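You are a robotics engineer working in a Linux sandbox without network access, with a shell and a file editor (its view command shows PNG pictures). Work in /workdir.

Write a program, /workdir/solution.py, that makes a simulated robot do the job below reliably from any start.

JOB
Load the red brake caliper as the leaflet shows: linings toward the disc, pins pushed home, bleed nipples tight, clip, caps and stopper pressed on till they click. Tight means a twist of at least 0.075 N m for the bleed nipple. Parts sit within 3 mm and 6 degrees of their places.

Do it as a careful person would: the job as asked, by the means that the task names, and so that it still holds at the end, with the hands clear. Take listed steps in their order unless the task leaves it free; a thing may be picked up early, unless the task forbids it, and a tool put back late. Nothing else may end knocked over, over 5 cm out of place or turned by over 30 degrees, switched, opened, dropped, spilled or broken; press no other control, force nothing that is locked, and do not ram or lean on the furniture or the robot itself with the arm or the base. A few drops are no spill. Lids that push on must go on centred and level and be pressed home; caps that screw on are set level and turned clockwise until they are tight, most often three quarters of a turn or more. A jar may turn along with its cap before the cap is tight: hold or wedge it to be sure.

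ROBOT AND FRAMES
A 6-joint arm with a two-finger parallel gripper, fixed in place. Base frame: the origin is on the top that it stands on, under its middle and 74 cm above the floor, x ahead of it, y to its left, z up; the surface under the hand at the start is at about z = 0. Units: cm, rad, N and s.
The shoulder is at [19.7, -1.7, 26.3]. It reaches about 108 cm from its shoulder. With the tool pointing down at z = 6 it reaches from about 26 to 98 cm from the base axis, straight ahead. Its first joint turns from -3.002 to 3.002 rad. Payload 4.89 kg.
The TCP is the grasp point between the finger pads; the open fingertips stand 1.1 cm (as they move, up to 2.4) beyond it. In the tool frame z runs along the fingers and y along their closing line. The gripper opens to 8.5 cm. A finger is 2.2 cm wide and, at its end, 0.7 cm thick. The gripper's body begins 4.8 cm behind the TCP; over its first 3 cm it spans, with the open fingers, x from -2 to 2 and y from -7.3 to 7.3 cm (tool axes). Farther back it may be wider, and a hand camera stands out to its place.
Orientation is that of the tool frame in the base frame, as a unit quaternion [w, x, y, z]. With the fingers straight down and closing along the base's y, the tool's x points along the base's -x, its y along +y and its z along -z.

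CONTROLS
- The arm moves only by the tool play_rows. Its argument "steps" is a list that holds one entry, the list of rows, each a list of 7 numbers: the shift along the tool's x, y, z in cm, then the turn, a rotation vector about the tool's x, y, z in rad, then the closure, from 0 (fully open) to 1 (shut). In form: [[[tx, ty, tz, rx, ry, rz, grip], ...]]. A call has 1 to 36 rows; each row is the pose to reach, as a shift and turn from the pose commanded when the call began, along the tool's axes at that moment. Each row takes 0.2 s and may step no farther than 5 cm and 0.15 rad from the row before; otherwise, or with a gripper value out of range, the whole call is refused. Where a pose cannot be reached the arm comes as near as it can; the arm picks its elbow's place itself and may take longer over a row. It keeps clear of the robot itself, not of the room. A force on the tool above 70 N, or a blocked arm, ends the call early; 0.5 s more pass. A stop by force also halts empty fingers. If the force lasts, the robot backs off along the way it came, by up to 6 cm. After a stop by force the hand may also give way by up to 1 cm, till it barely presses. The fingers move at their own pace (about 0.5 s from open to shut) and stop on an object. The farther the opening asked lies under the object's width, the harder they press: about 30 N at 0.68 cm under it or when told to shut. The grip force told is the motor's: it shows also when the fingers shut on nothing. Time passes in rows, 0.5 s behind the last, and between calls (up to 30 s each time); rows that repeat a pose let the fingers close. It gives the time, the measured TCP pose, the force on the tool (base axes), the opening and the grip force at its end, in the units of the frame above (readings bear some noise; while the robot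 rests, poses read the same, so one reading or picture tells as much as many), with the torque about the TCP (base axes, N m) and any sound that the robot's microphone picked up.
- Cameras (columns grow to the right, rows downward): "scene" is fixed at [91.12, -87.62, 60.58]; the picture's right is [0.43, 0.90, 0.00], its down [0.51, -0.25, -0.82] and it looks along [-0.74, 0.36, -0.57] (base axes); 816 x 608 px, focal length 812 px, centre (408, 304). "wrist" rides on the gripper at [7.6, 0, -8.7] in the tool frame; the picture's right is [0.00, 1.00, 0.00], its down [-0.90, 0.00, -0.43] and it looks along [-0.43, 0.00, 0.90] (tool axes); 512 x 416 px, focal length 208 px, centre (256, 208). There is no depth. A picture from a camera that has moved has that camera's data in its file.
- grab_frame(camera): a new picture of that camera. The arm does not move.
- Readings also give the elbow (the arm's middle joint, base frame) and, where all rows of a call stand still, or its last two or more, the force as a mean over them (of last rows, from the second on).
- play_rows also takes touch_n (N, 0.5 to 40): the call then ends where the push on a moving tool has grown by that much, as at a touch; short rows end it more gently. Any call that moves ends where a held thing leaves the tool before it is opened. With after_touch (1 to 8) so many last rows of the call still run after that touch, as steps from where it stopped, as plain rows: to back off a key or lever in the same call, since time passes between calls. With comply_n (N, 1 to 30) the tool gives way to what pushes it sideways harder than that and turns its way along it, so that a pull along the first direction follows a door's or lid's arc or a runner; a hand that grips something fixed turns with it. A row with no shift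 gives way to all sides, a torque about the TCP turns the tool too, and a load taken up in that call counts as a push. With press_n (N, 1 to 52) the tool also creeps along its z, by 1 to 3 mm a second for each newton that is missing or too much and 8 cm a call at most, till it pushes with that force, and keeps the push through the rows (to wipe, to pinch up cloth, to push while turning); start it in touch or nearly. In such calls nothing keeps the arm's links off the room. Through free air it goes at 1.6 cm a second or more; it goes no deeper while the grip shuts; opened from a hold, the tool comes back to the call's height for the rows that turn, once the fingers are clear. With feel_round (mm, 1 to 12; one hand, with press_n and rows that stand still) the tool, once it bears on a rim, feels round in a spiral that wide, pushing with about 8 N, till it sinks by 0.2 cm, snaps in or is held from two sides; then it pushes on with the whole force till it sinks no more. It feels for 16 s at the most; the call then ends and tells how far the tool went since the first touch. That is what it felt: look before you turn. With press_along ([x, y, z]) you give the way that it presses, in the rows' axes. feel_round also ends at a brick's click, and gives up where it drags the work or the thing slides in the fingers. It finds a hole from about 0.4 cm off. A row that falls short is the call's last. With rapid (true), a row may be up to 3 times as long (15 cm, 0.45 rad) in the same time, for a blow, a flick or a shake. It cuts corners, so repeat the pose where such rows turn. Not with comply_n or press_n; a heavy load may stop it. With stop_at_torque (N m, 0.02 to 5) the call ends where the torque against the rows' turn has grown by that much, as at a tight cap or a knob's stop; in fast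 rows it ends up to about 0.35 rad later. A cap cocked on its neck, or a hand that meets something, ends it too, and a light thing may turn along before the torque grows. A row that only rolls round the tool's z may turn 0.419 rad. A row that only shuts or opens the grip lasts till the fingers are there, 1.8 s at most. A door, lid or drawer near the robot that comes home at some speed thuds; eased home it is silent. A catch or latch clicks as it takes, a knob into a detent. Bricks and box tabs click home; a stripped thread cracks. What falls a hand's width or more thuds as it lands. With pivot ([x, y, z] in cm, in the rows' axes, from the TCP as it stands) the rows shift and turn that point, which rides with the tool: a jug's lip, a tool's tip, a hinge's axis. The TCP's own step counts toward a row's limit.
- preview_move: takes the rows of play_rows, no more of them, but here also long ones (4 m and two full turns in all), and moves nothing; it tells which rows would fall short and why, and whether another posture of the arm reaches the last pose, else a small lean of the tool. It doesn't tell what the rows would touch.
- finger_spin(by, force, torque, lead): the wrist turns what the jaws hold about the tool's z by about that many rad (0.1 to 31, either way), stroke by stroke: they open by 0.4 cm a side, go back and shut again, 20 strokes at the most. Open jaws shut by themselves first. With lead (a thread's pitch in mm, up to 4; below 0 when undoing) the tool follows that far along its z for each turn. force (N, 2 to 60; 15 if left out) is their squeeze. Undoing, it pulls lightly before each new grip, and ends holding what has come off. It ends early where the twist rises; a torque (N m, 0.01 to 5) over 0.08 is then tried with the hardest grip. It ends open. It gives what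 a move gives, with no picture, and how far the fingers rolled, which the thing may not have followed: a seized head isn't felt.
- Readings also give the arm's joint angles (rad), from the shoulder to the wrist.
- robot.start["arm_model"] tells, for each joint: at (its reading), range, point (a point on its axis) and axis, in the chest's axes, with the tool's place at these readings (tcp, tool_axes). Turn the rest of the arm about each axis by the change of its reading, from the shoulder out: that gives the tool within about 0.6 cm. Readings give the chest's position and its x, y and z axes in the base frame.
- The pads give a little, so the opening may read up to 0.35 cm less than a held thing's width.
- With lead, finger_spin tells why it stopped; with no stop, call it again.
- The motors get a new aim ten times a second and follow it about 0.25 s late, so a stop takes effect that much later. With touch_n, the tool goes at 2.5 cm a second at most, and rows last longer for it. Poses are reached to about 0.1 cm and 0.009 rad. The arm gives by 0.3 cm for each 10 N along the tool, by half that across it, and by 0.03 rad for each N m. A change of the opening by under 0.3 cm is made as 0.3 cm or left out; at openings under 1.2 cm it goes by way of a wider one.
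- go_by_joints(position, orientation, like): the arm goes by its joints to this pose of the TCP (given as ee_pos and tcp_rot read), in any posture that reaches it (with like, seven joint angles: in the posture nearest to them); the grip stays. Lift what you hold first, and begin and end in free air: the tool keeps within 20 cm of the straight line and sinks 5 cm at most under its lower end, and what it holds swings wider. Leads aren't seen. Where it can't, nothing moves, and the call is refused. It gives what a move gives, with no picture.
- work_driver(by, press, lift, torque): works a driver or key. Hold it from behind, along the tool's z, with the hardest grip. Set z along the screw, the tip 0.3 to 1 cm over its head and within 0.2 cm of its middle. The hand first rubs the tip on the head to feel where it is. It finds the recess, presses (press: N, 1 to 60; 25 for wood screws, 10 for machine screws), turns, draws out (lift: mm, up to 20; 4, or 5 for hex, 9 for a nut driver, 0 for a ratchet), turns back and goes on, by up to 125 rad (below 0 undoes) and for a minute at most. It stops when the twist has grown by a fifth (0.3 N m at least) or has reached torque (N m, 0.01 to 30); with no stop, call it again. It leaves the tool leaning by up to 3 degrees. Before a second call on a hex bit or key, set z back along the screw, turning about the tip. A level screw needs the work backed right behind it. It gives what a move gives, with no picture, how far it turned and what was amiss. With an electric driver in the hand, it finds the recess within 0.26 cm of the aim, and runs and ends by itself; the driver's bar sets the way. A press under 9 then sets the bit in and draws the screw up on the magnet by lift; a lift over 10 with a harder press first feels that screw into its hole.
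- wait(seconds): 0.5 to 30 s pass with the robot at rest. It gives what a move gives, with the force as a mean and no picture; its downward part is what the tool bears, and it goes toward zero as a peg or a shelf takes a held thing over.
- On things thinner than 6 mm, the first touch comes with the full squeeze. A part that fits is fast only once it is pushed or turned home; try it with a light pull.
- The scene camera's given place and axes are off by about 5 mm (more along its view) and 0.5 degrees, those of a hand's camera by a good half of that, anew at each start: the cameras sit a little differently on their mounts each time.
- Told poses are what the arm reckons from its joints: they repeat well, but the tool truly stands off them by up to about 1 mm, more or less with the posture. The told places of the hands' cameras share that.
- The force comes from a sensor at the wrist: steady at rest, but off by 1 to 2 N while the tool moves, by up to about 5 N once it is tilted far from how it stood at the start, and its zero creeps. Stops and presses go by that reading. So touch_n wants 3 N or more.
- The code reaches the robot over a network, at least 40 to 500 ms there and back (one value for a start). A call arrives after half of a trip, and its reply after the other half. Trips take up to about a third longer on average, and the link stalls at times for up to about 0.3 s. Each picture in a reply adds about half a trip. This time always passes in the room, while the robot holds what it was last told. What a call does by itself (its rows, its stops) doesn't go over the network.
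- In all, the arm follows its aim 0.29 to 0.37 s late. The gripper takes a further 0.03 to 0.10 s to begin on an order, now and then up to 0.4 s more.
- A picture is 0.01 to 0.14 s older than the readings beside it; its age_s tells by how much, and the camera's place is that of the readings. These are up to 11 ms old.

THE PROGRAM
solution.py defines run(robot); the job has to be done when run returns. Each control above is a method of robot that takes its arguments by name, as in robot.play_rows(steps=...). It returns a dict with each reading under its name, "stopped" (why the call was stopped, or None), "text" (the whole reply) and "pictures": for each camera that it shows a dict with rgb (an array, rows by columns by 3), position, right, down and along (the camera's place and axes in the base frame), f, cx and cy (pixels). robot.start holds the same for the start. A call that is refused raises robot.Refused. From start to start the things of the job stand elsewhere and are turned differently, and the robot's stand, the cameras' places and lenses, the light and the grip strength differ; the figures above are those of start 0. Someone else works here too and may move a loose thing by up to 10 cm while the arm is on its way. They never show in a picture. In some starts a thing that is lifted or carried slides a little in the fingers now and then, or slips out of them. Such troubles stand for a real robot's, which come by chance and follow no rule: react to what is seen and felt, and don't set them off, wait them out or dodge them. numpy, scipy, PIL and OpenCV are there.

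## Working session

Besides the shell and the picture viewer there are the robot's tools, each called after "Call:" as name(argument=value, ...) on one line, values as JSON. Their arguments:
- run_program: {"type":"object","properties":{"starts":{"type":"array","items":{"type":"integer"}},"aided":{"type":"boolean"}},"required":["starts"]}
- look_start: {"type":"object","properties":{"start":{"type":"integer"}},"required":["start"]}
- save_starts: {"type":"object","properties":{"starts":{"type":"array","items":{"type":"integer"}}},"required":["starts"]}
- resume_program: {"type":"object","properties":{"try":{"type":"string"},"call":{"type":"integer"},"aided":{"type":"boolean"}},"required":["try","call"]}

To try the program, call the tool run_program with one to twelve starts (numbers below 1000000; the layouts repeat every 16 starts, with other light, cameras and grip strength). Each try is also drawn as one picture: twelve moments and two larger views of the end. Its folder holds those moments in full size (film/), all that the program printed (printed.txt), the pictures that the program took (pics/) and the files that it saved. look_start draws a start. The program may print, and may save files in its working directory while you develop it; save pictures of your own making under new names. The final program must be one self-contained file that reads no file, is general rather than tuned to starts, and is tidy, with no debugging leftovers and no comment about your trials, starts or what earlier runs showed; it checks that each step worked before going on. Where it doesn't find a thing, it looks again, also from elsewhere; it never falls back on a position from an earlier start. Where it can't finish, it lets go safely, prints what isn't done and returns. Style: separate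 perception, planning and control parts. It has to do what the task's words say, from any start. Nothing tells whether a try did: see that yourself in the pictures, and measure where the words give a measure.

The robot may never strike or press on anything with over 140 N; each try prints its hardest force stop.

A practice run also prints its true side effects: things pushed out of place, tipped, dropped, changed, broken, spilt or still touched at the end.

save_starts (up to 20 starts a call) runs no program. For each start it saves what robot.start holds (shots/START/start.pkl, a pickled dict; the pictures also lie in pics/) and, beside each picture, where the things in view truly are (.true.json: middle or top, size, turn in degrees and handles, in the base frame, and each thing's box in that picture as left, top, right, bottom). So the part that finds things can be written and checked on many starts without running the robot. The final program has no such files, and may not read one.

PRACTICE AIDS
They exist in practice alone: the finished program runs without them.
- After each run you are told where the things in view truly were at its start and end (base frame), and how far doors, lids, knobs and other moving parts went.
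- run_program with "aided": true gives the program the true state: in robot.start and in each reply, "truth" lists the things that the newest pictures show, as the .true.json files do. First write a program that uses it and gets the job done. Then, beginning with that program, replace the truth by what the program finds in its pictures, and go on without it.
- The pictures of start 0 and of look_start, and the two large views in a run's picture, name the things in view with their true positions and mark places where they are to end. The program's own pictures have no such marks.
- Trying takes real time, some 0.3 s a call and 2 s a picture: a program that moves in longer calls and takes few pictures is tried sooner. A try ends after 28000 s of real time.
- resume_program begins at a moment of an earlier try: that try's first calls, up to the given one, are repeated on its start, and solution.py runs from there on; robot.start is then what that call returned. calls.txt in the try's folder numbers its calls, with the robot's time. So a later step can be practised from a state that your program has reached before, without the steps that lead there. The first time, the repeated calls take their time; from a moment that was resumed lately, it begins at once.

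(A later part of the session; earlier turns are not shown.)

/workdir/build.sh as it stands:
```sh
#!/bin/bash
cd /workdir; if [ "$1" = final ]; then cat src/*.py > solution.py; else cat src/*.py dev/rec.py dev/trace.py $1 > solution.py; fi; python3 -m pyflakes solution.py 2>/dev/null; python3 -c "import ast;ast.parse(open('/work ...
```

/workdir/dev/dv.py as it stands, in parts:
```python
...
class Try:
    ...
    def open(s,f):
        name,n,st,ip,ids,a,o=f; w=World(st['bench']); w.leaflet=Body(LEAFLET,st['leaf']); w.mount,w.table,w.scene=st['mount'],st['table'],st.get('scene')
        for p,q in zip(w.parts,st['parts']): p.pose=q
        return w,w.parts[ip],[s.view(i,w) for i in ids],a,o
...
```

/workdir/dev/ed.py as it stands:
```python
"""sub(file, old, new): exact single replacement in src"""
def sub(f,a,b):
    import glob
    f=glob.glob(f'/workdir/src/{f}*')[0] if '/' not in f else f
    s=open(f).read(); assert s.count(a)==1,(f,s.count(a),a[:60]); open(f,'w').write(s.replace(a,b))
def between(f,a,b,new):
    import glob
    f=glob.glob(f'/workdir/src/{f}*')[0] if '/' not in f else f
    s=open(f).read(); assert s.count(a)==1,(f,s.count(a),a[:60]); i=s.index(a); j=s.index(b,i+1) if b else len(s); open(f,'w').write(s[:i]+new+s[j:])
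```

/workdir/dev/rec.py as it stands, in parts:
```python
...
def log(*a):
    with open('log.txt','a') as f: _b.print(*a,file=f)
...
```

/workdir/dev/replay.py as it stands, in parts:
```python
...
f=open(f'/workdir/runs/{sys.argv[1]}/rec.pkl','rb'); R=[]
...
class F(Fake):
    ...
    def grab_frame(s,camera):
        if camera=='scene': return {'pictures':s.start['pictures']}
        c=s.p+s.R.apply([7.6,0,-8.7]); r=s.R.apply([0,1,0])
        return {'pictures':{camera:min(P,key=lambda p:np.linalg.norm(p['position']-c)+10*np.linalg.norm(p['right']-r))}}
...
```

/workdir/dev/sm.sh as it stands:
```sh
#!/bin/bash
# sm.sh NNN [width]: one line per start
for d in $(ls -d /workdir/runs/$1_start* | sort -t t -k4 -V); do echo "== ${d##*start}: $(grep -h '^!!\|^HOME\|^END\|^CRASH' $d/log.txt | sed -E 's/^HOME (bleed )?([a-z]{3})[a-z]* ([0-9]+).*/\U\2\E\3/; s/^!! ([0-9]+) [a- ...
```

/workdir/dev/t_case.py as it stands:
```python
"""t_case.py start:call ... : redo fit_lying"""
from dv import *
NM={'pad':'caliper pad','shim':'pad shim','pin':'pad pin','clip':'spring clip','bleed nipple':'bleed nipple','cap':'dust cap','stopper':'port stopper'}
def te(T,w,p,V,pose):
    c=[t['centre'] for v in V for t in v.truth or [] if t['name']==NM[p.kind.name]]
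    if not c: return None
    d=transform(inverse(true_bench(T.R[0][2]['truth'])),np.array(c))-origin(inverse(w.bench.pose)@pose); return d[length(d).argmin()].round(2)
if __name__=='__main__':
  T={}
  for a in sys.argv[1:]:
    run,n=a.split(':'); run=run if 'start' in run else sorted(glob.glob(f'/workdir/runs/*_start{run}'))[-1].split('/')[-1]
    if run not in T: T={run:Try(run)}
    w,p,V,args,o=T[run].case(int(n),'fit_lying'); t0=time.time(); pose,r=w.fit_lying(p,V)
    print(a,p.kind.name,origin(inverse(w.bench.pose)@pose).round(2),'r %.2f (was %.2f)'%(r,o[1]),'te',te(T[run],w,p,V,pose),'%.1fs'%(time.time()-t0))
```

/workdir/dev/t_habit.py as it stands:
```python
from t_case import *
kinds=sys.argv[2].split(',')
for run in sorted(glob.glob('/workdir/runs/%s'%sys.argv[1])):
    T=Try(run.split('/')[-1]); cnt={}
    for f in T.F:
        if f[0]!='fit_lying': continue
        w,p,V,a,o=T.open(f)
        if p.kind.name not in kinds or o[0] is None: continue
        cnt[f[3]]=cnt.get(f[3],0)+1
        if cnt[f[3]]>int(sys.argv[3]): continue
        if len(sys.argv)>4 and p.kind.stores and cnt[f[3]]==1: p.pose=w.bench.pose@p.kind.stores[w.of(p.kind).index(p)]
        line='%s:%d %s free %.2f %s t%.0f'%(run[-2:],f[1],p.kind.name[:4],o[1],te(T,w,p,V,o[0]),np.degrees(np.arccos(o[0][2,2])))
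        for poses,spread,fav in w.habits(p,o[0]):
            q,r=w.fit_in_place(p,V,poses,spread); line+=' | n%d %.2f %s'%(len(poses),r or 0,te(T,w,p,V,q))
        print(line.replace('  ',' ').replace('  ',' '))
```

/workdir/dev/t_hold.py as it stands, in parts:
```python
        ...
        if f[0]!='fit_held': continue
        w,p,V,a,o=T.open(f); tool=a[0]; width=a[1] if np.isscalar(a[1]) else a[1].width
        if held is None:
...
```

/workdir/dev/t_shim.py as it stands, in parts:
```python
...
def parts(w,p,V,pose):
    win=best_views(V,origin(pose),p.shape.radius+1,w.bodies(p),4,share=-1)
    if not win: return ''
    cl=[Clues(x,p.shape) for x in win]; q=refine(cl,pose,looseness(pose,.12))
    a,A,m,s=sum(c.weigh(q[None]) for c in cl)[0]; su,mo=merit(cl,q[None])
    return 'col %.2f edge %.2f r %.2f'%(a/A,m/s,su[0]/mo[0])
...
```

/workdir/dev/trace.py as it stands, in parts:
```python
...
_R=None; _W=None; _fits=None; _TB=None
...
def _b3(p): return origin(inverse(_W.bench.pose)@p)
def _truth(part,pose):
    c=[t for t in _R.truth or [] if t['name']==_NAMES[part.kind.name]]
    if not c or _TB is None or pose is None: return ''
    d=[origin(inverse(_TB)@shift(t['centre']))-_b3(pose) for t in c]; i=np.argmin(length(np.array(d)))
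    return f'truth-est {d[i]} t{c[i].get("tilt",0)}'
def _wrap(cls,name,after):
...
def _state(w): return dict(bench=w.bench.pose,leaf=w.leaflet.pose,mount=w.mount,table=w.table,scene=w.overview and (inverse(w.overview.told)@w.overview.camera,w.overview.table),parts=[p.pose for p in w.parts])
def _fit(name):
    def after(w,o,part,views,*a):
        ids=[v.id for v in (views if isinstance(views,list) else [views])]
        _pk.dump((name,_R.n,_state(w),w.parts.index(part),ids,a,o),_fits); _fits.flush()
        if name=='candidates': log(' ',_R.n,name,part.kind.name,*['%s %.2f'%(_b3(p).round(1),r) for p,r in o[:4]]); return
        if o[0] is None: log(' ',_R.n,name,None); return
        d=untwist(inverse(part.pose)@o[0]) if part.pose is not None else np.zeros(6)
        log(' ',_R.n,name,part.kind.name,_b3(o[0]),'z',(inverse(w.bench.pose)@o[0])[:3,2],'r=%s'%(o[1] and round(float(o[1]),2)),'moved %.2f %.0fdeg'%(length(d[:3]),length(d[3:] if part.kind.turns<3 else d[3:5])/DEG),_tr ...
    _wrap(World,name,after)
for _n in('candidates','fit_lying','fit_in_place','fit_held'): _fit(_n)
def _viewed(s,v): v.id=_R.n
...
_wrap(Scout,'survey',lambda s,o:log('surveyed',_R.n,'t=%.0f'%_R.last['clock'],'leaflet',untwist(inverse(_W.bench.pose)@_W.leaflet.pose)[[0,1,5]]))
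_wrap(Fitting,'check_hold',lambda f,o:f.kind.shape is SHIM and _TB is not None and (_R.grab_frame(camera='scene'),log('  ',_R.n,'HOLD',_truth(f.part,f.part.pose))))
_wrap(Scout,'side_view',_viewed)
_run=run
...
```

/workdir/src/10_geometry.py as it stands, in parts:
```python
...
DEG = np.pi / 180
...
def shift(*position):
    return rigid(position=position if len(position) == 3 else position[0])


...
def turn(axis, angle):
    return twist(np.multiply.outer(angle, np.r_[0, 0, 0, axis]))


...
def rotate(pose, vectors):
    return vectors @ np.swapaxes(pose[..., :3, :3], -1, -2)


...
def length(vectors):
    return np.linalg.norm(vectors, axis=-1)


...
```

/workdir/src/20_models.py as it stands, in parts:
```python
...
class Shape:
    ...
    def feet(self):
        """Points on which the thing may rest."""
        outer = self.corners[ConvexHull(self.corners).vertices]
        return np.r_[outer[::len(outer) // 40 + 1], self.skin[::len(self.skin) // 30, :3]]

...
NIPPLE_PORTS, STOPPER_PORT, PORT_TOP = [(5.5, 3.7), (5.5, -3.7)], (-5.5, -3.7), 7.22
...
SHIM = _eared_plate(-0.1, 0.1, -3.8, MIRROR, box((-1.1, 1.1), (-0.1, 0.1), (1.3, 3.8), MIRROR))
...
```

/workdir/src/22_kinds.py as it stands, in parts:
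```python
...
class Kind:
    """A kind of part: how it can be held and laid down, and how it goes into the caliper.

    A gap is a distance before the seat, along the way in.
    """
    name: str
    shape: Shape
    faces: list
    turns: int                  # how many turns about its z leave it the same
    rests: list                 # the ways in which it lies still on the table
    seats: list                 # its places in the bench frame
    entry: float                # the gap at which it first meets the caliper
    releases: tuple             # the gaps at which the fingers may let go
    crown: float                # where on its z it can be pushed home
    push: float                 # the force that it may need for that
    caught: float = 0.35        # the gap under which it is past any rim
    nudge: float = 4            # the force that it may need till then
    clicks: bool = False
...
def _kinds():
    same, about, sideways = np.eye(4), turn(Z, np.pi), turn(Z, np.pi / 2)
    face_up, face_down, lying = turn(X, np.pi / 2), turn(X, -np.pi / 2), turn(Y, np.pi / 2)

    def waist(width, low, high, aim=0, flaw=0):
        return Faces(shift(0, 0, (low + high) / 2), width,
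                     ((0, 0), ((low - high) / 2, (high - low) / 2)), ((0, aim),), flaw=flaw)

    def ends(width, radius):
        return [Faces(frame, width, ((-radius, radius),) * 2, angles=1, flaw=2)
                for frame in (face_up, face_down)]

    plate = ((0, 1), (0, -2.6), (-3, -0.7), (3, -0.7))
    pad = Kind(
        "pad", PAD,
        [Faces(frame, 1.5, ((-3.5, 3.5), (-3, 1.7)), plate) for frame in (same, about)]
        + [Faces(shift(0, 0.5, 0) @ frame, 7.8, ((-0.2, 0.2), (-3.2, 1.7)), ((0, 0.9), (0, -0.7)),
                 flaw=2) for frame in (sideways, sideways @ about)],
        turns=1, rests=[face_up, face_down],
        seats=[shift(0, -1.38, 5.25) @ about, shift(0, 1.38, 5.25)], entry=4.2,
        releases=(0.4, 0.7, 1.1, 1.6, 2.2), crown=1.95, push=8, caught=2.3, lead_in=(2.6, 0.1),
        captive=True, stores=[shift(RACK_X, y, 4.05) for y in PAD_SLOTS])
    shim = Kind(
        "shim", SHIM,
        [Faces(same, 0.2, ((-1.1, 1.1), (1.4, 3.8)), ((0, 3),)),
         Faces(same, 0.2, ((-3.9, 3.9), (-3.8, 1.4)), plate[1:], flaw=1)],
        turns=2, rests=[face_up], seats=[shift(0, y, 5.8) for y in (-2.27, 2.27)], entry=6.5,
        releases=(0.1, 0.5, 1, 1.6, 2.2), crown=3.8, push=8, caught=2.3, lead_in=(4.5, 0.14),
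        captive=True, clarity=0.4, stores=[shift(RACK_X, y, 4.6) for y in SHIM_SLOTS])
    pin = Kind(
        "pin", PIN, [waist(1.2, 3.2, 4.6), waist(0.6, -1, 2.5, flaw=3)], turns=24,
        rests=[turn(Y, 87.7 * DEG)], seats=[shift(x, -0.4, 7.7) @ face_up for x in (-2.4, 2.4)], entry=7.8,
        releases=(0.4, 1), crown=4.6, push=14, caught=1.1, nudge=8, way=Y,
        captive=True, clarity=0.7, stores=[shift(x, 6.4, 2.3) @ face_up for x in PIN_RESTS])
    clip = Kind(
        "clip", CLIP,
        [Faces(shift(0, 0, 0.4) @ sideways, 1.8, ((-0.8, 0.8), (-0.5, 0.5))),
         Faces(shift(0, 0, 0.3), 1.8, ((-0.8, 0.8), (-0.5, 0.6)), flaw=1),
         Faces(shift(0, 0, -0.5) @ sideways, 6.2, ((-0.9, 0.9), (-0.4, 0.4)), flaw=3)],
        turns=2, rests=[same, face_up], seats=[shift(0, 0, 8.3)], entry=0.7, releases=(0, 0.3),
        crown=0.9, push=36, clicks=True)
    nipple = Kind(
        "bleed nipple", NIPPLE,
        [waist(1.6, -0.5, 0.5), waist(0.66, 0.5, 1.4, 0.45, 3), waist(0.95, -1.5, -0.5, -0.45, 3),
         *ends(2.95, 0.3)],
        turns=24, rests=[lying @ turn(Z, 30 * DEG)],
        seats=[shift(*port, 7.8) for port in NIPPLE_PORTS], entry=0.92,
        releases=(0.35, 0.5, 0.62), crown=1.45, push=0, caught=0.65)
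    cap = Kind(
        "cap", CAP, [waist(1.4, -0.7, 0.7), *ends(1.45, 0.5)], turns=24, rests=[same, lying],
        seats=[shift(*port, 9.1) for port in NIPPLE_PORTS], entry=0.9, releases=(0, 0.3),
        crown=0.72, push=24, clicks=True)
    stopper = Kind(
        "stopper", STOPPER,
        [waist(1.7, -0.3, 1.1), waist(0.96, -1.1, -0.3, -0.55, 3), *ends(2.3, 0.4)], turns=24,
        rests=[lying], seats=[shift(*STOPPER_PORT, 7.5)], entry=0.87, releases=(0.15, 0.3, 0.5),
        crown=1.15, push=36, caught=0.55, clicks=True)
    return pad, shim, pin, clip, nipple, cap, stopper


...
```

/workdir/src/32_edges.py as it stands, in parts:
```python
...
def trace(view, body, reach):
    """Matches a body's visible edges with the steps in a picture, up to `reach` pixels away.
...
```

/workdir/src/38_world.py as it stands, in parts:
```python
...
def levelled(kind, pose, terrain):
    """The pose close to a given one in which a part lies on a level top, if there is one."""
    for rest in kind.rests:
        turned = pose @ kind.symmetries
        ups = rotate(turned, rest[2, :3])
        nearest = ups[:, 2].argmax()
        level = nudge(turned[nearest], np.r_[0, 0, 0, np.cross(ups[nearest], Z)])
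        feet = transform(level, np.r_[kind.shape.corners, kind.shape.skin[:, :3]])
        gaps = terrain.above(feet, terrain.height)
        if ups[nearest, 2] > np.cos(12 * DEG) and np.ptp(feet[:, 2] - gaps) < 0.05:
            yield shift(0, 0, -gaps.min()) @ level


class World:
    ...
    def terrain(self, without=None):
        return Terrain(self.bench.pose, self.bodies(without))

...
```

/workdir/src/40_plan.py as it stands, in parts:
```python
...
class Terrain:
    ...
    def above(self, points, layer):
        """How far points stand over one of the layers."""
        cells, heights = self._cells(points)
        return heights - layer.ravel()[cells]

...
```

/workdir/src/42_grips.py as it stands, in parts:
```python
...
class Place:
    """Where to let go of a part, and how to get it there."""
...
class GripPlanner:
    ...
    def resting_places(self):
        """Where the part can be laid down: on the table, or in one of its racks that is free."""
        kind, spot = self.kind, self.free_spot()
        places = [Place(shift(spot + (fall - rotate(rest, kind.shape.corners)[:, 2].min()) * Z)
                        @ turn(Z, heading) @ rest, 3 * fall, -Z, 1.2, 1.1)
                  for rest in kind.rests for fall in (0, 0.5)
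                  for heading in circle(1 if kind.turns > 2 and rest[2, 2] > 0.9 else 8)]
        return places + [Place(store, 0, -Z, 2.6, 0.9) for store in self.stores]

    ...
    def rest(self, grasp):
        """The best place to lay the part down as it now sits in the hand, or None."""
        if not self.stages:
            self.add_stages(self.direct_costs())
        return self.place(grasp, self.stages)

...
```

View /workdir/tmp/v.png

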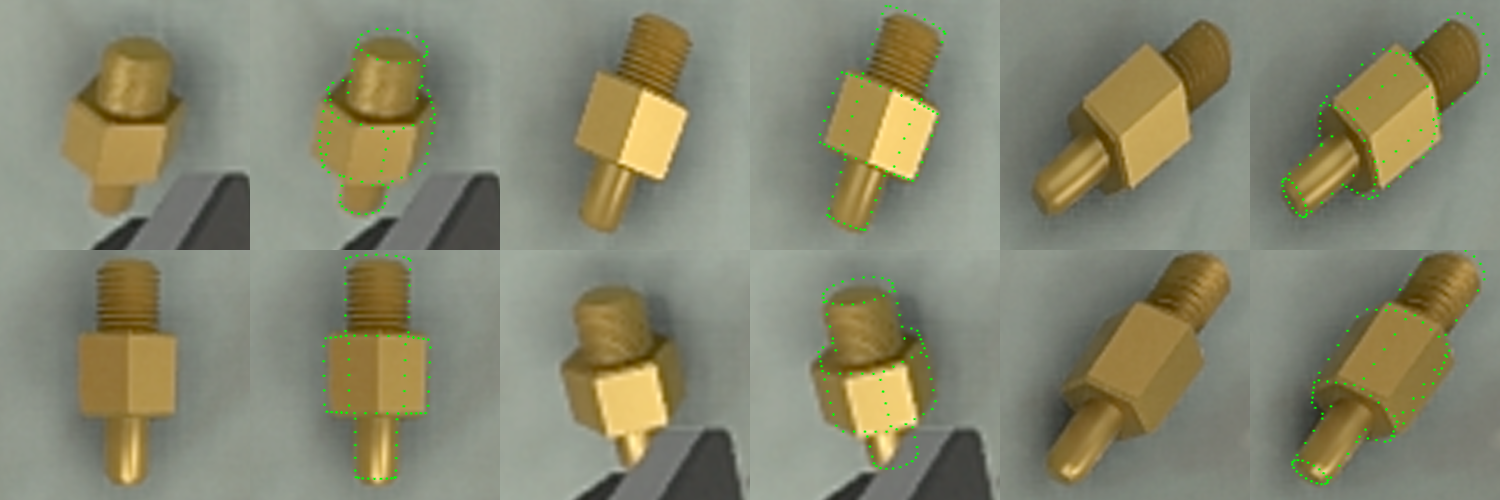

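```bash
cd /workdir/dev; cat > _e.py <<'E'
from ed import *
sub('22','''    face_up, face_down, lying = turn(X, np.pi / 2), turn(X, -np.pi / 2), turn(Y, np.pi / 2)
''','''    face_up, face_down, lying = turn(X, np.pi / 2), turn(X, -np.pi / 2), turn(Y, np.pi / 2)

    def rests(height, *ways):
        return [shift(0, 0, height) @ way for way in ways]
''')
sub('22','rests=[face_up, face_down]','rests=rests(0.75, face_up, face_down)')
sub('22','rests=[face_up], seats=[shift(0, y, 5.8) for y in (-2.27, 2.27)], entry=6.5,','rests=rests(0.1, face_up),\n        seats=[shift(0, y, 5.8) for y in (-2.27, 2.27)], entry=6.5,')
sub('22','rests=[turn(Y, 87.7 * DEG)], seats=','rests=rests(0.46, turn(Y, 87.7 * DEG)),\n        seats=')
sub('22','rests=[same, face_up], seats=[shift(0, 0, 8.3)], entry=0.7, releases=(0, 0.3),\n        crown','rests=rests(0.9, same, face_up), seats=[shift(0, 0, 8.3)], entry=0.7,\n        releases=(0, 0.3), crown')
sub('22','rests=[lying @ turn(Z, 30 * DEG)]','rests=rests(0.7, lying)')
sub('22','turns=24, rests=[same, lying],','turns=24,\n        rests=rests(0.8, same) + rests(0.7, lying),')
sub('22','rests=[lying], seats=[shift(*STOPPER_PORT, 7.5)], entry=0.87, releases=(0.15, 0.3, 0.5),\n        crown','rests=rests(0.87, lying), seats=[shift(*STOPPER_PORT, 7.5)], entry=0.87,\n        releases=(0.15, 0.3, 0.5), crown')
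sub('22','# the ways in which it lies still on the table','# the poses in which it lies still on a level top')
sub('42','''        places = [Place(shift(spot + (fall - rotate(rest, kind.shape.corners)[:, 2].min()) * Z)
                        @ turn(Z, heading) @ rest, 3 * fall, -Z, 1.2, 1.1)''','''        places = [Place(shift(spot + fall * Z) @ turn(Z, heading) @ rest, 3 * fall, -Z, 1.2, 1.1)''')
sub('38','''        gaps = terrain.above(feet, terrain.height)
        if ups[nearest, 2] > np.cos(12 * DEG) and np.ptp(feet[:, 2] - gaps) < 0.05:
            yield shift(0, 0, -gaps.min()) @ level''','''        floor = feet[:, 2] - terrain.above(feet, terrain.height)
        if ups[nearest, 2] > np.cos(12 * DEG) and np.ptp(floor) < 0.05:
            yield shift(0, 0, floor[0] + rest[2, 3] - level[2, 3]) @ level''')
E
python3 _e.py; python3 t_habit.py '020_start[02]' 'bleed nipple' 2 | cut -c1-100 | head; python3 - <<'E'
import re
s=open('/workdir/dev/trace.py').read()
s=s.replace("for _n in('candidates','fit_lying','fit_in_place','fit_held'): _fit(_n)","for _n in('candidates','fit_lying','fit_held'): _fit(_n)")
s=s.replace("log(' ',_R.n,name,part.kind.name,_b3(o[0])","(name!='fit_held' or length(d)>1e-4 or 'far' in _truth(part,o[0],.3)) and log(' ',_R.n,name,part.kind.name,_b3(o[0])")
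s=s.replace("def _truth(part,pose):","def _truth(part,pose,far=99):").replace("""t{c[i].get("tilt",0)}'""","""t{c[i].get("tilt",0)}'+' far'*bool(length(d[i])>far)""")
s=s.replace("""_wrap(Fitting,'check_hold',lambda f,o:f.kind.shape is SHIM and _TB is not None and (_R.grab_frame(camera='scene'),log('  ',_R.n,'HOLD',_truth(f.part,f.part.pose))))\n""","")
s=s.replace("_pk.dump((name,_R.n,_state(w),w.parts.index(part),ids,a,o),_fits)","_pk.dump((name,_R.n,_state(w),w.parts.index(part),ids,[getattr(x,'__dict__',x) for x in a],o),_fits)")
open('/workdir/dev/trace.py','w').write(s)
E
cd /workdir; ./build.sh; cat dev/replay.py | head -40
```

```text
t0:375 blee free 0.64 [-0.03 0.02 -0.04] t88 | n1 0.63 [-0.04 0.04 0. ]
t0:399 blee free -0.20 [ 4.15 -3.42 -7.8 ] t169 | n66 -0.45 [ 5.37 -4.58 -7.29]
t0:527 blee free 0.59 [ 0.05 0.06 -0.06] t87
t0:551 blee free 0.63 [-0. 0.02 -0.09] t88 | n1 0.61 [ 0.01 0.05 -0. ]
t2:353 blee free 0.60 [-0. 0.1 -0.12] t89 | n1 0.52 [ 0. 0.09 -0. ]
t2:369 blee free 0.61 [ 0.03 -0.03 -0.05] t87 | n1 0.59 [ 0.03 -0.04 -0. ]
t2:523 blee free 0.61 [ 0.02 -0.06 -0.07] t87 | n1 0.57 [-0.01 -0.05 -0. ]
t2:538 blee free 0.63 [-0.01 -0.04 -0.06] t89 | n1 0.61 [-0.04 -0.05 -0. ]
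"""dry run: kinematic robot that answers with the nearest recorded picture (smoke test for crashes)"""
import sys,os,pickle,numpy as np
sys.path.insert(0,'/workdir/dev'); from fake import Fake
f=open(f'/workdir/runs/{sys.argv[1]}/rec.pkl','rb'); R=[]
while True:
    try: R.append(pickle.load(f))
    except EOFError: break
P=[o['pictures']['wrist'] for n,k,o in R if n=='grab_frame' and 'wrist' in o['pictures']]
from scipy.spatial.transform import Rotation
class F(Fake):
    def __init__(s): s.start=R[0][2]; s.p=np.array(s.start['ee_pos']); s.R=Rotation.from_quat(np.roll(s.start['tcp_rot'],-1)); s.t=0; s.w=None
    def play_rows(s,steps,**k):
        o=Fake.play_rows(s,steps,**k); G=g['_G'] if '_G' in g else None
        if o['opening']<.01 and G: o['opening']=G.width
        return o
    def finger_spin(s,**k): return dict(s.play_rows([[[0,0,0,0,0,0,.7]]]),stopped='rose to the torque')
    def grab_frame(s,camera):
        if camera=='scene': return {'pictures':s.start['pictures']}
        c=s.p+s.R.apply([7.6,0,-8.7]); r=s.R.apply([0,1,0])
        return {'pictures':{camera:min(P,key=lambda p:np.linalg.norm(p['position']-c)+10*np.linalg.norm(p['right']-r))}}
os.makedirs('/workdir/tmp/f',exist_ok=True); os.chdir('/workdir/tmp/f'); open('log.txt','w')
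g={}; exec(compile(open('/workdir/solution.py').read(),'solution.py','exec'),g)
g['_wrap'](g['GripPlanner'],'grasp',lambda p,o,*a:g.__setitem__('_G',o))
if len(sys.argv)>2:
    W=g['World']; ps=lambda w,part,*a:(part.pose,.5)
    W.fit_held=ps; W.fit_lying=ps; W.fit_seated=lambda w,part,v:(part.seat,.6); W.fit_in_place=ps
    def adv(h,goal,limit=4,stride=.15):
        h.glide(goal,stride); return not(h.asked==0 and limit==4 and h.opening<.05)
    g['Hand'].advance=adv
    def press(h,way,f): h.clicks+=1; return g['shift'](-.6*way)@h.pose
    g['Hand'].press=press
    _p=g['Fitting'].poke
    def poke(f,t): g['_G']=None; return _p(f,t)
    g['Fitting'].poke=poke
g['run'](F())
```

```bash
cd /workdir/dev; sed -i 's/width=a\[1\] if np.isscalar(a\[1\]) else a\[1\].width/width=a[1] if np.isscalar(a[1]) else a[1]["width"]/' t_hold.py; time python3 replay.py 011_start33 x; grep -h "HOME\|CRASH\|Error\|!!\|END" ../tmp/f/log.txt | tr '\n' ';' | cut -c1-700
```

```text
HOME pad 63 t=85 gap 0.00;HOME pad 96 t=136 gap 0.00;HOME shim 125 t=188 gap 0.00;HOME shim 154 t=241 gap 0.00;HOME pin 185 t=293 gap 0.00;HOME pin 216 t=343 gap 0.00;HOME clip 245 t=377 gap 0.00;!! 396 Stopped: could not fit the bleed nipple;END 397 t=589 cpu 106;
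real	1m14.490s
user	1m39.044s
sys	0m6.662s
```

Call:
run_program(starts=[0,1,2,3,4,5,6,7,8,10,11,13], aided=true)

```text
start 0: the program did not end by itself; ended at 63 s after 37 calls; force stops 0; side effects: none; picture: runs/021_start0/film.png
truly, at the start (base frame, cm): caliper pad middle [45.2, -75.8, 4.0], turned 135.0 degrees; pad shim middle [38.2, -82.7, 4.6], turned 135.0 degrees; pad pin middle [11.5, -57.0, 2.3], turned 135.0 degrees; caliper pad middle [41.8, -79.1, 4.0], turned 135.0 degrees; pad shim middle [35.3, -85.7, 4.6], turned 135.0 degrees; pad pin middle [14.0, -59.5, 2.3], turned 135.0 degrees; spring clip middle [10.3, -40.4, 0.9], turned -180.0 degrees; bleed nipple middle [14.5, -43.9, 0.7], turned -171.0 degrees; bleed nipple middle [4.9, -47.2, 0.7], turned 9.0 degrees; dust cap middle [28.8, -55.9, 1.4], turned 43.0 degrees; dust cap middle [17.0, -73.7, 0.8], turned -71.0 degrees; port stopper middle [13.6, -69.9, 0.9], turned -40.0 degrees; caliper leaflet middle [0.3, -79.7, 13.3], turned 133.0 degrees; thick washer middle [-0.5, -38.5, 2.0], turned 135.0 degrees; base gasket middle [-6.7, -43.3, 1.9], turned 135.0 degrees; thick washer middle [-3.0, -36.0, 2.0], turned 135.0 degrees
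truly, at the end (base frame, cm): caliper pad middle [45.2, -75.8, 4.0], turned 135.0 degrees; pad shim middle [38.2, -82.7, 4.6], turned 135.0 degrees; pad pin middle [11.5, -57.0, 2.3], turned 135.0 degrees; caliper pad middle [41.8, -79.1, 4.0], turned 135.0 degrees; pad shim middle [35.3, -85.7, 4.6], turned 135.0 degrees; pad pin middle [14.0, -59.5, 2.3], turned 135.0 degrees; spring clip middle [10.3, -40.4, 0.9], turned -180.0 degrees; bleed nipple middle [14.5, -43.9, 0.7], turned -171.0 degrees; bleed nipple middle [4.9, -47.2, 0.7], turned 9.0 degrees; dust cap middle [28.8, -55.9, 1.4], turned 43.0 degrees; dust cap middle [17.0, -73.7, 0.8], turned -71.0 degrees; port stopper middle [13.6, -69.9, 0.9], turned -40.0 degrees; caliper leaflet middle [0.3, -79.7, 13.3], turned 133.0 degrees

start 1: the program did not end by itself; ended at 85 s after 37 calls; force stops 0; side effects: none; picture: runs/021_start1/film.png
truly, at the start (base frame, cm): caliper pad middle [21.7, 85.5, 4.0], turned -90.0 degrees; pad shim middle [31.5, 85.5, 4.6], turned -90.0 degrees; pad pin middle [32.2, 48.4, 2.3], turned -90.0 degrees; caliper pad middle [26.5, 85.5, 4.0], turned -90.0 degrees; pad shim middle [35.7, 85.5, 4.6], turned -90.0 degrees; pad pin middle [32.2, 52.0, 2.3], turned -90.0 degrees; spring clip middle [13.3, 50.6, 0.9], turned -117.0 degrees; bleed nipple middle [23.2, 55.5, 0.8], turned -13.0 degrees; bleed nipple middle [23.2, 39.6, 0.7], turned -147.0 degrees; dust cap middle [30.3, 36.5, 0.8], turned 171.0 degrees; dust cap middle [19.4, 78.6, 0.8], turned -58.0 degrees; port stopper middle [25.0, 77.7, 0.9], turned -96.0 degrees; base gasket middle [35.4, 25.9, 1.9], turned -90.0 degrees; head gasket middle [35.4, 17.1, 1.9], turned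 -90.0 degrees; thick washer middle [27.6, 23.3, 2.0], turned -90.0 degrees; thick washer middle [27.6, 26.9, 2.0], turned -90.0 degrees
truly, at the end (base frame, cm): caliper pad middle [21.7, 85.5, 4.0], turned -90.0 degrees; pad shim middle [31.5, 85.5, 4.6], turned -90.0 degrees; pad pin middle [32.2, 48.4, 2.3], turned -90.0 degrees; caliper pad middle [26.5, 85.5, 4.0], turned -90.0 degrees; pad shim middle [35.7, 85.5, 4.6], turned -90.0 degrees; pad pin middle [32.2, 52.0, 2.3], turned -90.0 degrees; spring clip middle [13.3, 50.6, 0.9], turned -117.0 degrees; dust cap middle [30.3, 36.5, 0.8], turned 171.0 degrees; dust cap middle [19.4, 78.6, 0.8], turned -58.0 degrees; port stopper middle [25.0, 77.7, 0.9], turned -96.0 degrees

start 2: the program ran to its end; ended at 1624 s after 641 calls; force stops 0; side effects: none; picture: runs/021_start2/film.png
truly, at the start (base frame, cm): caliper pad middle [21.7, 85.5, 4.0], turned -90.0 degrees; pad shim middle [31.5, 85.5, 4.6], turned -90.0 degrees; pad pin middle [32.2, 48.4, 2.3], turned -90.0 degrees; caliper pad middle [26.5, 85.5, 4.0], turned -90.0 degrees; pad shim middle [35.7, 85.5, 4.6], turned -90.0 degrees; pad pin middle [32.2, 52.0, 2.3], turned -90.0 degrees; spring clip middle [36.7, 70.0, 0.9], turned 106.0 degrees; bleed nipple middle [39.1, 42.7, 0.7], turned -144.0 degrees; bleed nipple middle [40.0, 61.5, 0.7], turned 144.0 degrees; dust cap middle [34.1, 37.5, 0.8], turned 52.0 degrees; dust cap middle [11.7, 42.8, 0.8], turned -33.0 degrees; port stopper middle [17.2, 51.4, 0.9], turned 65.0 degrees
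truly, at the end (base frame, cm): caliper pad middle [24.4, 67.1, 5.2], turned 90.0 degrees; pad shim middle [23.5, 67.1, 5.8], turned -90.0 degrees; pad pin middle [25.4, 64.6, 7.6], turned -90.0 degrees; caliper pad middle [27.2, 66.9, 5.2], turned -90.0 degrees; pad shim middle [28.2, 67.0, 5.8], turned -90.0 degrees; pad pin middle [25.4, 69.4, 7.6], turned -90.0 degrees; spring clip middle [25.8, 67.0, 8.3], turned -90.0 degrees; bleed nipple middle [29.5, 61.5, 7.8], turned 104.0 degrees; bleed nipple middle [22.1, 61.5, 7.8], turned 66.0 degrees; dust cap middle [29.5, 61.5, 9.1], turned -6.0 degrees; dust cap middle [22.1, 61.5, 9.1], turned 54.0 degrees; port stopper middle [22.1, 72.5, 7.5], turned 169.0 degrees; caliper leaflet middle [54.9, 70.1, 13.3], turned -94.0 degrees

start 3: the program ran to its end; ended at 1369 s after 580 calls; force stops 0; side effects: none; picture: runs/021_start3/film.png
truly, at the start (base frame, cm): caliper pad middle [21.7, 75.5, 4.0], turned -90.0 degrees; pad shim middle [31.5, 75.5, 4.6], turned -90.0 degrees; pad pin middle [32.2, 38.4, 2.3], turned -90.0 degrees; caliper pad middle [26.5, 75.5, 4.0], turned -90.0 degrees; pad shim middle [35.7, 75.5, 4.6], turned -90.0 degrees; pad pin middle [32.2, 42.0, 2.3], turned -90.0 degrees; spring clip middle [37.9, 32.0, 1.3], turned 136.0 degrees; bleed nipple middle [37.3, 53.9, 0.7], turned -94.0 degrees; bleed nipple middle [11.4, 50.5, 0.7], turned -1.0 degrees; dust cap middle [39.6, 59.5, 0.8], turned -144.0 degrees; dust cap middle [41.3, 50.8, 0.8], turned 80.0 degrees; port stopper middle [22.6, 26.4, 0.9], turned 6.0 degrees; thick washer middle [27.6, 16.9, 2.0], turned -90.0 degrees
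truly, at the end (base frame, cm): caliper pad middle [24.4, 57.0, 5.2], turned 90.0 degrees; pad shim middle [23.4, 57.0, 5.8], turned 90.0 degrees; pad pin middle [25.4, 54.6, 7.6], turned -90.0 degrees; caliper pad middle [27.2, 57.0, 5.2], turned -90.0 degrees; pad shim middle [28.1, 57.1, 5.8], turned 90.0 degrees; pad pin middle [25.4, 59.4, 7.6], turned -90.0 degrees; spring clip middle [25.8, 57.0, 8.3], turned -90.0 degrees; bleed nipple middle [22.1, 51.5, 7.8], turned 1.0 degrees; bleed nipple middle [29.5, 51.5, 7.8], turned -1.0 degrees; dust cap middle [29.5, 51.5, 9.1], turned 148.0 degrees; dust cap middle [22.1, 51.5, 9.1], turned 144.0 degrees; port stopper middle [22.1, 62.5, 7.5], turned 33.0 degrees; caliper leaflet middle [55.5, 62.3, 13.3], turned -93.0 degrees; lead boot middle [21.1, 108.9, 1.0], turned 179.0 degrees; lead boot middle [24.8, 109.7, 1.0], turned 179.0 degrees; lead boot middle [13.7, 108.7, 1.0], turned 179.0 degrees

start 4: the program did not end by itself; ended at 92 s after 37 calls; force stops 0; side effects: none; picture: runs/021_start4/film.png
truly, at the start (base frame, cm): caliper pad middle [21.7, 85.5, 4.0], turned -90.0 degrees; pad shim middle [31.5, 85.5, 4.6], turned -90.0 degrees; pad pin middle [32.2, 48.4, 2.3], turned -90.0 degrees; caliper pad middle [26.5, 85.5, 4.0], turned -90.0 degrees; pad shim middle [35.7, 85.5, 4.6], turned -90.0 degrees; pad pin middle [32.2, 52.0, 2.3], turned -90.0 degrees; spring clip middle [41.2, 62.3, 0.9], turned -126.0 degrees; bleed nipple middle [16.4, 49.3, 0.7], turned 99.0 degrees; bleed nipple middle [18.5, 41.4, 0.7], turned -91.0 degrees; dust cap middle [39.5, 35.8, 0.8], turned -96.0 degrees; dust cap middle [16.3, 64.4, 0.7], turned 87.0 degrees; port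 stopper middle [21.7, 41.4, 0.8], turned -84.0 degrees; base gasket middle [35.4, 25.9, 1.9], turned -90.0 degrees; thick washer middle [27.6, 26.9, 2.0], turned -90.0 degrees; thick washer middle [27.6, 23.3, 2.0], turned -90.0 degrees; thick washer middle [27.6, 19.7, 2.0], turned -90.0 degrees
truly, at the end (base frame, cm): caliper pad middle [21.7, 85.5, 4.0], turned -90.0 degrees; pad shim middle [31.5, 85.5, 4.6], turned -90.0 degrees; pad pin middle [32.2, 48.4, 2.3], turned -90.0 degrees; caliper pad middle [26.5, 85.5, 4.0], turned -90.0 degrees; pad shim middle [35.7, 85.5, 4.6], turned -90.0 degrees; spring clip middle [41.2, 62.3, 0.9], turned -126.0 degrees; bleed nipple middle [16.4, 49.3, 0.7], turned 99.0 degrees; bleed nipple middle [18.5, 41.4, 0.7], turned -91.0 degrees; dust cap middle [16.3, 64.4, 0.7], turned 87.0 degrees; port stopper middle [21.7, 41.4, 0.8], turned -84.0 degrees; caliper leaflet middle [56.0, 62.7, 13.3], turned -89.0 degrees

start 5: the program did not end by itself; ended at 88 s after 39 calls; force stops 0; side effects: none; picture: runs/021_start5/film.png
truly, at the start (base frame, cm): caliper pad middle [45.2, -68.7, 4.0], turned 135.0 degrees; pad shim middle [38.2, -75.7, 4.6], turned 135.0 degrees; pad pin middle [11.5, -49.9, 2.3], turned 135.0 degrees; caliper pad middle [41.8, -72.1, 4.0], turned 135.0 degrees; pad shim middle [35.3, -78.6, 4.6], turned 135.0 degrees; pad pin middle [14.0, -52.4, 2.3], turned 135.0 degrees; spring clip middle [35.8, -46.7, 0.9], turned 172.0 degrees; bleed nipple middle [42.7, -61.2, 0.7], turned -61.0 degrees; bleed nipple middle [32.1, -51.0, 1.3], turned 25.0 degrees; dust cap middle [20.2, -67.6, 0.8], turned 76.0 degrees; dust cap middle [9.6, -63.2, 0.8], turned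 -78.0 degrees; port stopper middle [3.0, -52.1, 0.8], turned -108.0 degrees; caliper leaflet middle [7.5, -80.9, 13.3], turned 136.0 degrees; base gasket middle [-6.7, -36.3, 1.9], turned 135.0 degrees; thick washer middle [-0.5, -31.5, 2.0], turned 135.0 degrees; thick washer middle [-3.0, -28.9, 2.0], turned 135.0 degrees
truly, at the end (base frame, cm): caliper pad middle [45.2, -68.7, 4.0], turned 135.0 degrees; pad shim middle [38.2, -75.7, 4.6], turned 135.0 degrees; pad pin middle [11.5, -49.9, 2.3], turned 135.0 degrees; caliper pad middle [41.8, -72.1, 4.0], turned 135.0 degrees; pad shim middle [35.3, -78.6, 4.6], turned 135.0 degrees; pad pin middle [14.0, -52.4, 2.3], turned 135.0 degrees; spring clip middle [35.8, -46.7, 0.9], turned 172.0 degrees; bleed nipple middle [42.7, -61.2, 0.7], turned -61.0 degrees; bleed nipple middle [32.1, -51.0, 1.3], turned 25.0 degrees; dust cap middle [20.2, -67.6, 0.8], turned 76.0 degrees; caliper leaflet middle [7.5, -80.9, 13.3], turned 136.0 degrees

start 6: the program did not end by itself; ended at 58 s after 39 calls; force stops 0; side effects: none; picture: runs/021_start6/film.png
truly, at the start (base frame, cm): caliper pad middle [45.2, -68.7, 4.0], turned 135.0 degrees; pad shim middle [38.2, -75.7, 4.6], turned 135.0 degrees; pad pin middle [11.5, -49.9, 2.3], turned 135.0 degrees; caliper pad middle [41.8, -72.1, 4.0], turned 135.0 degrees; pad shim middle [35.3, -78.6, 4.6], turned 135.0 degrees; pad pin middle [14.0, -52.4, 2.3], turned 135.0 degrees; spring clip middle [25.4, -72.3, 0.9], turned 47.0 degrees; bleed nipple middle [36.4, -68.6, 0.7], turned -74.0 degrees; bleed nipple middle [8.4, -40.7, 0.7], turned -135.0 degrees; dust cap middle [19.0, -65.8, 0.8], turned -32.0 degrees; dust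 cap middle [-2.9, -49.2, 0.8], turned -138.0 degrees; port stopper middle [49.7, -58.2, 0.9], turned -43.0 degrees
truly, at the end (base frame, cm): caliper pad middle [45.2, -68.7, 4.0], turned 135.0 degrees; pad shim middle [38.2, -75.7, 4.6], turned 135.0 degrees; pad pin middle [11.5, -49.9, 2.3], turned 135.0 degrees; caliper pad middle [41.8, -72.1, 4.0], turned 135.0 degrees; pad shim middle [35.3, -78.6, 4.6], turned 135.0 degrees; pad pin middle [14.0, -52.4, 2.3], turned 135.0 degrees; spring clip middle [25.4, -72.3, 0.9], turned 47.0 degrees; bleed nipple middle [36.4, -68.6, 0.7], turned -74.0 degrees; bleed nipple middle [8.4, -40.7, 0.7], turned -135.0 degrees; dust cap middle [19.0, -65.8, 0.8], turned -32.0 degrees; dust cap middle [-2.9, -49.2, 0.8], turned -138.0 degrees; port stopper middle [49.7, -58.2, 0.9], turned -43.0 degrees; caliper leaflet middle [-1.2, -70.5, 13.3], turned 137.0 degrees

start 7: the program ran to its end; ended at 1696 s after 615 calls; force stops 0; side effects: none; picture: runs/021_start7/film.png
truly, at the start (base frame, cm): caliper pad middle [45.1, -68.7, 4.0], turned 135.0 degrees; pad shim middle [38.2, -75.7, 4.6], turned 135.0 degrees; pad pin middle [11.5, -50.0, 2.3], turned 135.0 degrees; caliper pad middle [41.8, -72.1, 4.0], turned 135.0 degrees; pad shim middle [35.2, -78.6, 4.6], turned 135.0 degrees; pad pin middle [14.0, -52.4, 2.3], turned 135.0 degrees; spring clip middle [5.8, -42.7, 0.9], turned 3.0 degrees; bleed nipple middle [23.1, -49.6, 0.7], turned -78.0 degrees; bleed nipple middle [11.6, -32.2, 0.7], turned -84.0 degrees; dust cap middle [48.9, -52.1, 0.8], turned -32.0 degrees; dust cap middle [15.4, -62.4, 0.8], turned -107.0 degrees; port stopper middle [16.2, -68.4, 0.9],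 turned -38.0 degrees; caliper leaflet middle [13.9, -86.7, 13.3], turned 134.0 degrees; thick washer middle [-0.5, -31.5, 2.0], turned 135.0 degrees; base gasket middle [-6.7, -36.3, 1.9], turned 135.0 degrees; thick washer middle [-3.0, -28.9, 2.0], turned 135.0 degrees
truly, at the end (base frame, cm): caliper pad middle [30.1, -57.6, 5.3], turned -45.0 degrees; pad shim middle [30.7, -56.8, 5.8], turned 135.0 degrees; pad pin middle [27.7, -56.6, 7.6], turned 135.0 degrees; caliper pad middle [28.2, -59.6, 5.3], turned 135.0 degrees; pad shim middle [27.5, -60.3, 5.8], turned 135.0 degrees; pad pin middle [31.1, -60.0, 7.6], turned 135.0 degrees; spring clip middle [29.1, -58.5, 8.3], turned 135.0 degrees; bleed nipple middle [22.6, -57.3, 7.8], turned -104.0 degrees; bleed nipple middle [27.9, -52.0, 7.8], turned 61.0 degrees; dust cap middle [27.9, -52.0, 9.1], turned 76.0 degrees; dust cap middle [22.6, -57.3, 9.1], turned -130.0 degrees; port stopper middle [35.6, -59.8, 7.5], turned -105.0 degrees; caliper leaflet middle [13.9, -86.7, 13.3], turned 134.0 degrees; lead boot middle [69.2, -91.9, 1.0], turned 44.0 degrees; lead boot middle [74.3, -86.5, 1.0], turned 44.0 degrees; lead boot middle [72.6, -90.1, 1.0], turned 44.0 degrees

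start 8: the program ran to its end; ended at 1496 s after 596 calls; force stops 0; side effects: none; picture: runs/021_start8/film.png
truly, at the start (base frame, cm): caliper pad middle [21.7, 80.5, 4.0], turned -90.0 degrees; pad shim middle [31.5, 80.5, 4.6], turned -90.0 degrees; pad pin middle [32.2, 43.4, 2.3], turned -90.0 degrees; caliper pad middle [26.5, 80.5, 4.0], turned -90.0 degrees; pad shim middle [35.7, 80.5, 4.6], turned -90.0 degrees; pad pin middle [32.2, 47.0, 2.3], turned -90.0 degrees; spring clip middle [24.7, 31.6, 0.9], turned -122.0 degrees; bleed nipple middle [14.1, 37.1, 0.7], turned -55.0 degrees; bleed nipple middle [31.9, 72.7, 0.7], turned 133.0 degrees; dust cap middle [24.3, 38.4, 1.6], turned 133.0 degrees; dust cap middle [40.2, 48.7, 0.8], turned -140.0 degrees; port stopper middle [28.7, 53.2, 1.5], turned -28.0 degrees; caliper leaflet middle [56.4, 50.4, 13.3], turned -87.0 degrees
truly, at the end (base frame, cm): caliper pad middle [24.4, 61.9, 5.2], turned 90.0 degrees; pad shim middle [23.5, 62.0, 5.8], turned -90.0 degrees; pad pin middle [25.4, 59.6, 7.6], turned -90.0 degrees; caliper pad middle [27.2, 62.0, 5.2], turned -90.0 degrees; pad shim middle [28.1, 62.1, 5.8], turned -90.0 degrees; pad pin middle [25.4, 64.4, 7.6], turned -90.0 degrees; spring clip middle [25.8, 62.0, 8.3], turned -91.0 degrees; bleed nipple middle [22.1, 56.5, 7.8], turned -118.0 degrees; bleed nipple middle [29.5, 56.5, 7.8], turned -104.0 degrees; dust cap middle [22.1, 56.5, 9.1], turned -21.0 degrees; dust cap middle [29.5, 56.5, 9.1], turned 179.0 degrees; port stopper middle [22.1, 67.5, 7.5], turned 0.0 degrees; caliper leaflet middle [56.4, 50.4, 13.3], turned -87.0 degrees; lead boot middle [21.1, 113.9, 1.0], turned 179.0 degrees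; lead boot middle [24.8, 114.7, 1.0], turned 179.0 degrees; lead boot middle [13.7, 113.7, 1.0], turned 179.0 degrees

start 10: the program ran to its end; ended at 1544 s after 639 calls; force stops 0; side effects: none; picture: runs/021_start10/film.png
truly, at the start (base frame, cm): caliper pad middle [21.6, 90.5, 4.0], turned -90.0 degrees; pad shim middle [31.5, 90.5, 4.6], turned -90.0 degrees; pad pin middle [32.2, 53.5, 2.3], turned -90.0 degrees; caliper pad middle [26.4, 90.5, 4.0], turned -90.0 degrees; pad shim middle [35.7, 90.5, 4.6], turned -90.0 degrees; pad pin middle [32.2, 57.0, 2.3], turned -90.0 degrees; spring clip middle [35.5, 76.2, 1.2], turned 19.0 degrees; bleed nipple middle [34.3, 42.4, 0.7], turned 75.0 degrees; bleed nipple middle [17.1, 67.5, 0.7], turned 154.0 degrees; dust cap middle [18.5, 39.4, 0.8], turned 64.0 degrees; dust cap middle [10.3, 63.3, 0.8], turned 62.0 degrees; port stopper middle [27.6, 43.0, 0.9], turned 51.0 degrees; thick washer middle [27.6, 31.9, 2.0], turned -90.0 degrees
truly, at the end (base frame, cm): caliper pad middle [24.3, 72.0, 5.2], turned 90.0 degrees; pad shim middle [23.4, 72.1, 5.8], turned 90.0 degrees; pad pin middle [25.4, 69.6, 7.6], turned -90.0 degrees; caliper pad middle [27.1, 72.1, 5.2], turned -90.0 degrees; pad shim middle [28.1, 72.1, 5.8], turned 90.0 degrees; pad pin middle [25.4, 74.4, 7.6], turned -90.0 degrees; spring clip middle [25.8, 72.0, 8.3], turned 90.0 degrees; bleed nipple middle [29.5, 66.5, 7.8], turned -79.0 degrees; bleed nipple middle [22.1, 66.5, 7.8], turned 180.0 degrees; dust cap middle [16.0, 34.5, 0.8], turned 62.0 degrees; dust cap middle [29.5, 66.5, 9.1], turned -92.0 degrees; port stopper middle [27.6, 43.0, 0.9], turned 51.0 degrees; caliper leaflet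 middle [55.3, 75.1, 13.3], turned -95.0 degrees; thick washer middle [27.6, 31.9, 2.0], turned -90.0 degrees; base gasket middle [35.4, 30.9, 1.9], turned -90.0 degrees

start 11: the program did not end by itself; ended at 94 s after 39 calls; force stops 0; side effects: none; picture: runs/021_start11/film.png
truly, at the start (base frame, cm): caliper pad middle [21.7, 80.5, 4.0], turned -90.0 degrees; pad shim middle [31.5, 80.5, 4.6], turned -90.0 degrees; pad pin middle [32.2, 43.4, 2.3], turned -90.0 degrees; caliper pad middle [26.5, 80.5, 4.0], turned -90.0 degrees; pad shim middle [35.7, 80.5, 4.6], turned -90.0 degrees; pad pin middle [32.2, 47.0, 2.3], turned -90.0 degrees; spring clip middle [38.7, 38.1, 1.0], turned 39.0 degrees; bleed nipple middle [17.2, 47.3, 0.7], turned -133.0 degrees; bleed nipple middle [32.6, 59.9, 1.3], turned -15.0 degrees; dust cap middle [11.1, 62.2, 0.8], turned 156.0 degrees; dust cap middle [14.9, 34.1, 0.8], turned -127.0 degrees; port stopper middle [18.4, 54.2, 1.5], turned 56.0 degrees; caliper leaflet middle [51.6, 67.2, 13.3], turned -98.0 degrees; base gasket middle [35.4, 20.9, 1.9], turned -90.0 degrees
truly, at the end (base frame, cm): caliper pad middle [21.7, 80.5, 4.0], turned -90.0 degrees; pad shim middle [31.5, 80.5, 4.6], turned -90.0 degrees; pad pin middle [32.2, 43.4, 2.3], turned -90.0 degrees; caliper pad middle [26.5, 80.5, 4.0], turned -90.0 degrees; pad shim middle [35.7, 80.5, 4.6], turned -90.0 degrees; pad pin middle [32.2, 47.0, 2.3], turned -90.0 degrees; spring clip middle [38.7, 38.1, 1.0], turned 39.0 degrees; bleed nipple middle [17.2, 47.3, 0.7], turned -133.0 degrees; bleed nipple middle [32.6, 59.9, 1.3], turned -15.0 degrees; dust cap middle [11.1, 62.2, 0.8], turned 156.0 degrees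; dust cap middle [14.9, 34.1, 0.8], turned -127.0 degrees; port stopper middle [18.4, 54.2, 1.5], turned 56.0 degrees; caliper leaflet middle [51.6, 67.2, 13.3], turned -98.0 degrees

start 13: the program ran to its end; ended at 372 s after 188 calls; force stops 0; side effects: none; picture: runs/021_start13/film.png
truly, at the start (base frame, cm): caliper pad middle [21.7, 80.5, 4.0], turned -90.0 degrees; pad shim middle [31.5, 80.5, 4.6], turned -90.0 degrees; pad pin middle [32.2, 43.4, 2.3], turned -90.0 degrees; caliper pad middle [26.5, 80.5, 4.0], turned -90.0 degrees; pad shim middle [35.7, 80.5, 4.6], turned -90.0 degrees; pad pin middle [32.2, 47.0, 2.3], turned -90.0 degrees; spring clip middle [33.8, 34.1, 0.9], turned -22.0 degrees; bleed nipple middle [37.5, 65.6, 0.7], turned -122.0 degrees; bleed nipple middle [17.0, 59.3, 0.7], turned -157.0 degrees; dust cap middle [37.6, 58.0, 0.8], turned -129.0 degrees; dust cap middle [33.4, 55.8, 1.4], turned -14.0 degrees; port stopper middle [24.7, 31.4, 0.9], turned 46.0 degrees; base gasket middle [35.4, 20.9, 1.9], turned -90.0 degrees; thick washer middle [27.6, 21.9, 2.0], turned -90.0 degrees; caliper leaflet middle [53.1, 72.0, 13.3], turned -96.0 degrees; thick washer middle [27.6, 18.3, 2.0], turned -90.0 degrees
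truly, at the end (base frame, cm): caliper pad middle [24.4, 62.0, 5.2], turned 90.0 degrees; pad shim middle [26.8, 87.9, 0.6], turned -94.0 degrees; caliper pad middle [27.2, 61.9, 5.2], turned -90.0 degrees; pad shim middle [35.7, 80.5, 4.6], turned -90.0 degrees; pad pin middle [32.2, 47.0, 2.3], turned -90.0 degrees; bleed nipple middle [37.5, 65.6, 0.7], turned -122.0 degrees; bleed nipple middle [17.0, 59.3, 0.7], turned -157.0 degrees; dust cap middle [37.6, 58.0, 0.8], turned -129.0 degrees; dust cap middle [33.4, 55.8, 1.4], turned -14.0 degrees; port stopper middle [24.7, 31.4, 0.9], turned 46.0 degrees; caliper leaflet middle [53.1, 72.0, 13.3], turned -96.0 degrees
```

```bash
cd /workdir; tail -c 400 runs/021_start0/printed.txt; tail -3 runs/021_start0/log.txt runs/021_start6/log.txt | cut -c1-150; dmesg 2>/dev/null | tail -3; cat /sys/fs/cgroup/memory.max /sys/fs/cgroup/memory.events 2>/dev/null; free -m; dev/sm.sh 021
```

```text
               total        used        free      shared  buff/cache   available
Mem:            3984         382        3150          13         683        3601
Swap:              0           0           0
== 0: 
== 1: 
== 10: PAD68 PAD109 SHI143 SHI177 PIN215 PIN253 CLI289 NIP363 376:missed it 392:missed it 408:missed it NIP483 CAP526 535:moved !! 638 Stopped: could not fit the cap END 639 
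== 11: 
== 13: PAD70 PAD109 125:SLIP 137:moved 145:noway 151:noway 157:noway 163:noway 169:noway 175:noway 181:noway 187:noway !! 187 Stopped: could not fit the shim END 188 
== 2: PAD68 PAD106 122:SLIP SHI158 SHI192 PIN229 PIN266 CLI304 NIP376 NIP484 CAP520 CAP567 STO640 END 641 
== 3: PAD70 PAD108 SHI142 SHI181 PIN218 PIN255 CLI293 NIP369 NIP440 CAP472 CAP505 STO579 END 580 
== 4: 
== 5: 
== 6: 
== 7: 49:SLIP PAD126 PAD164 SHI198 SHI233 PIN271 PIN308 CLI343 358:SLIP NIP422 NIP495 CAP527 CAP561 STO614 END 615 
== 8: PAD72 PAD111 SHI148 SHI184 PIN226 PIN263 CLI316 NIP385 NIP454 CAP486 CAP522 537:SLIP STO595 END 596 tail: option used in invalid context -- 3
```

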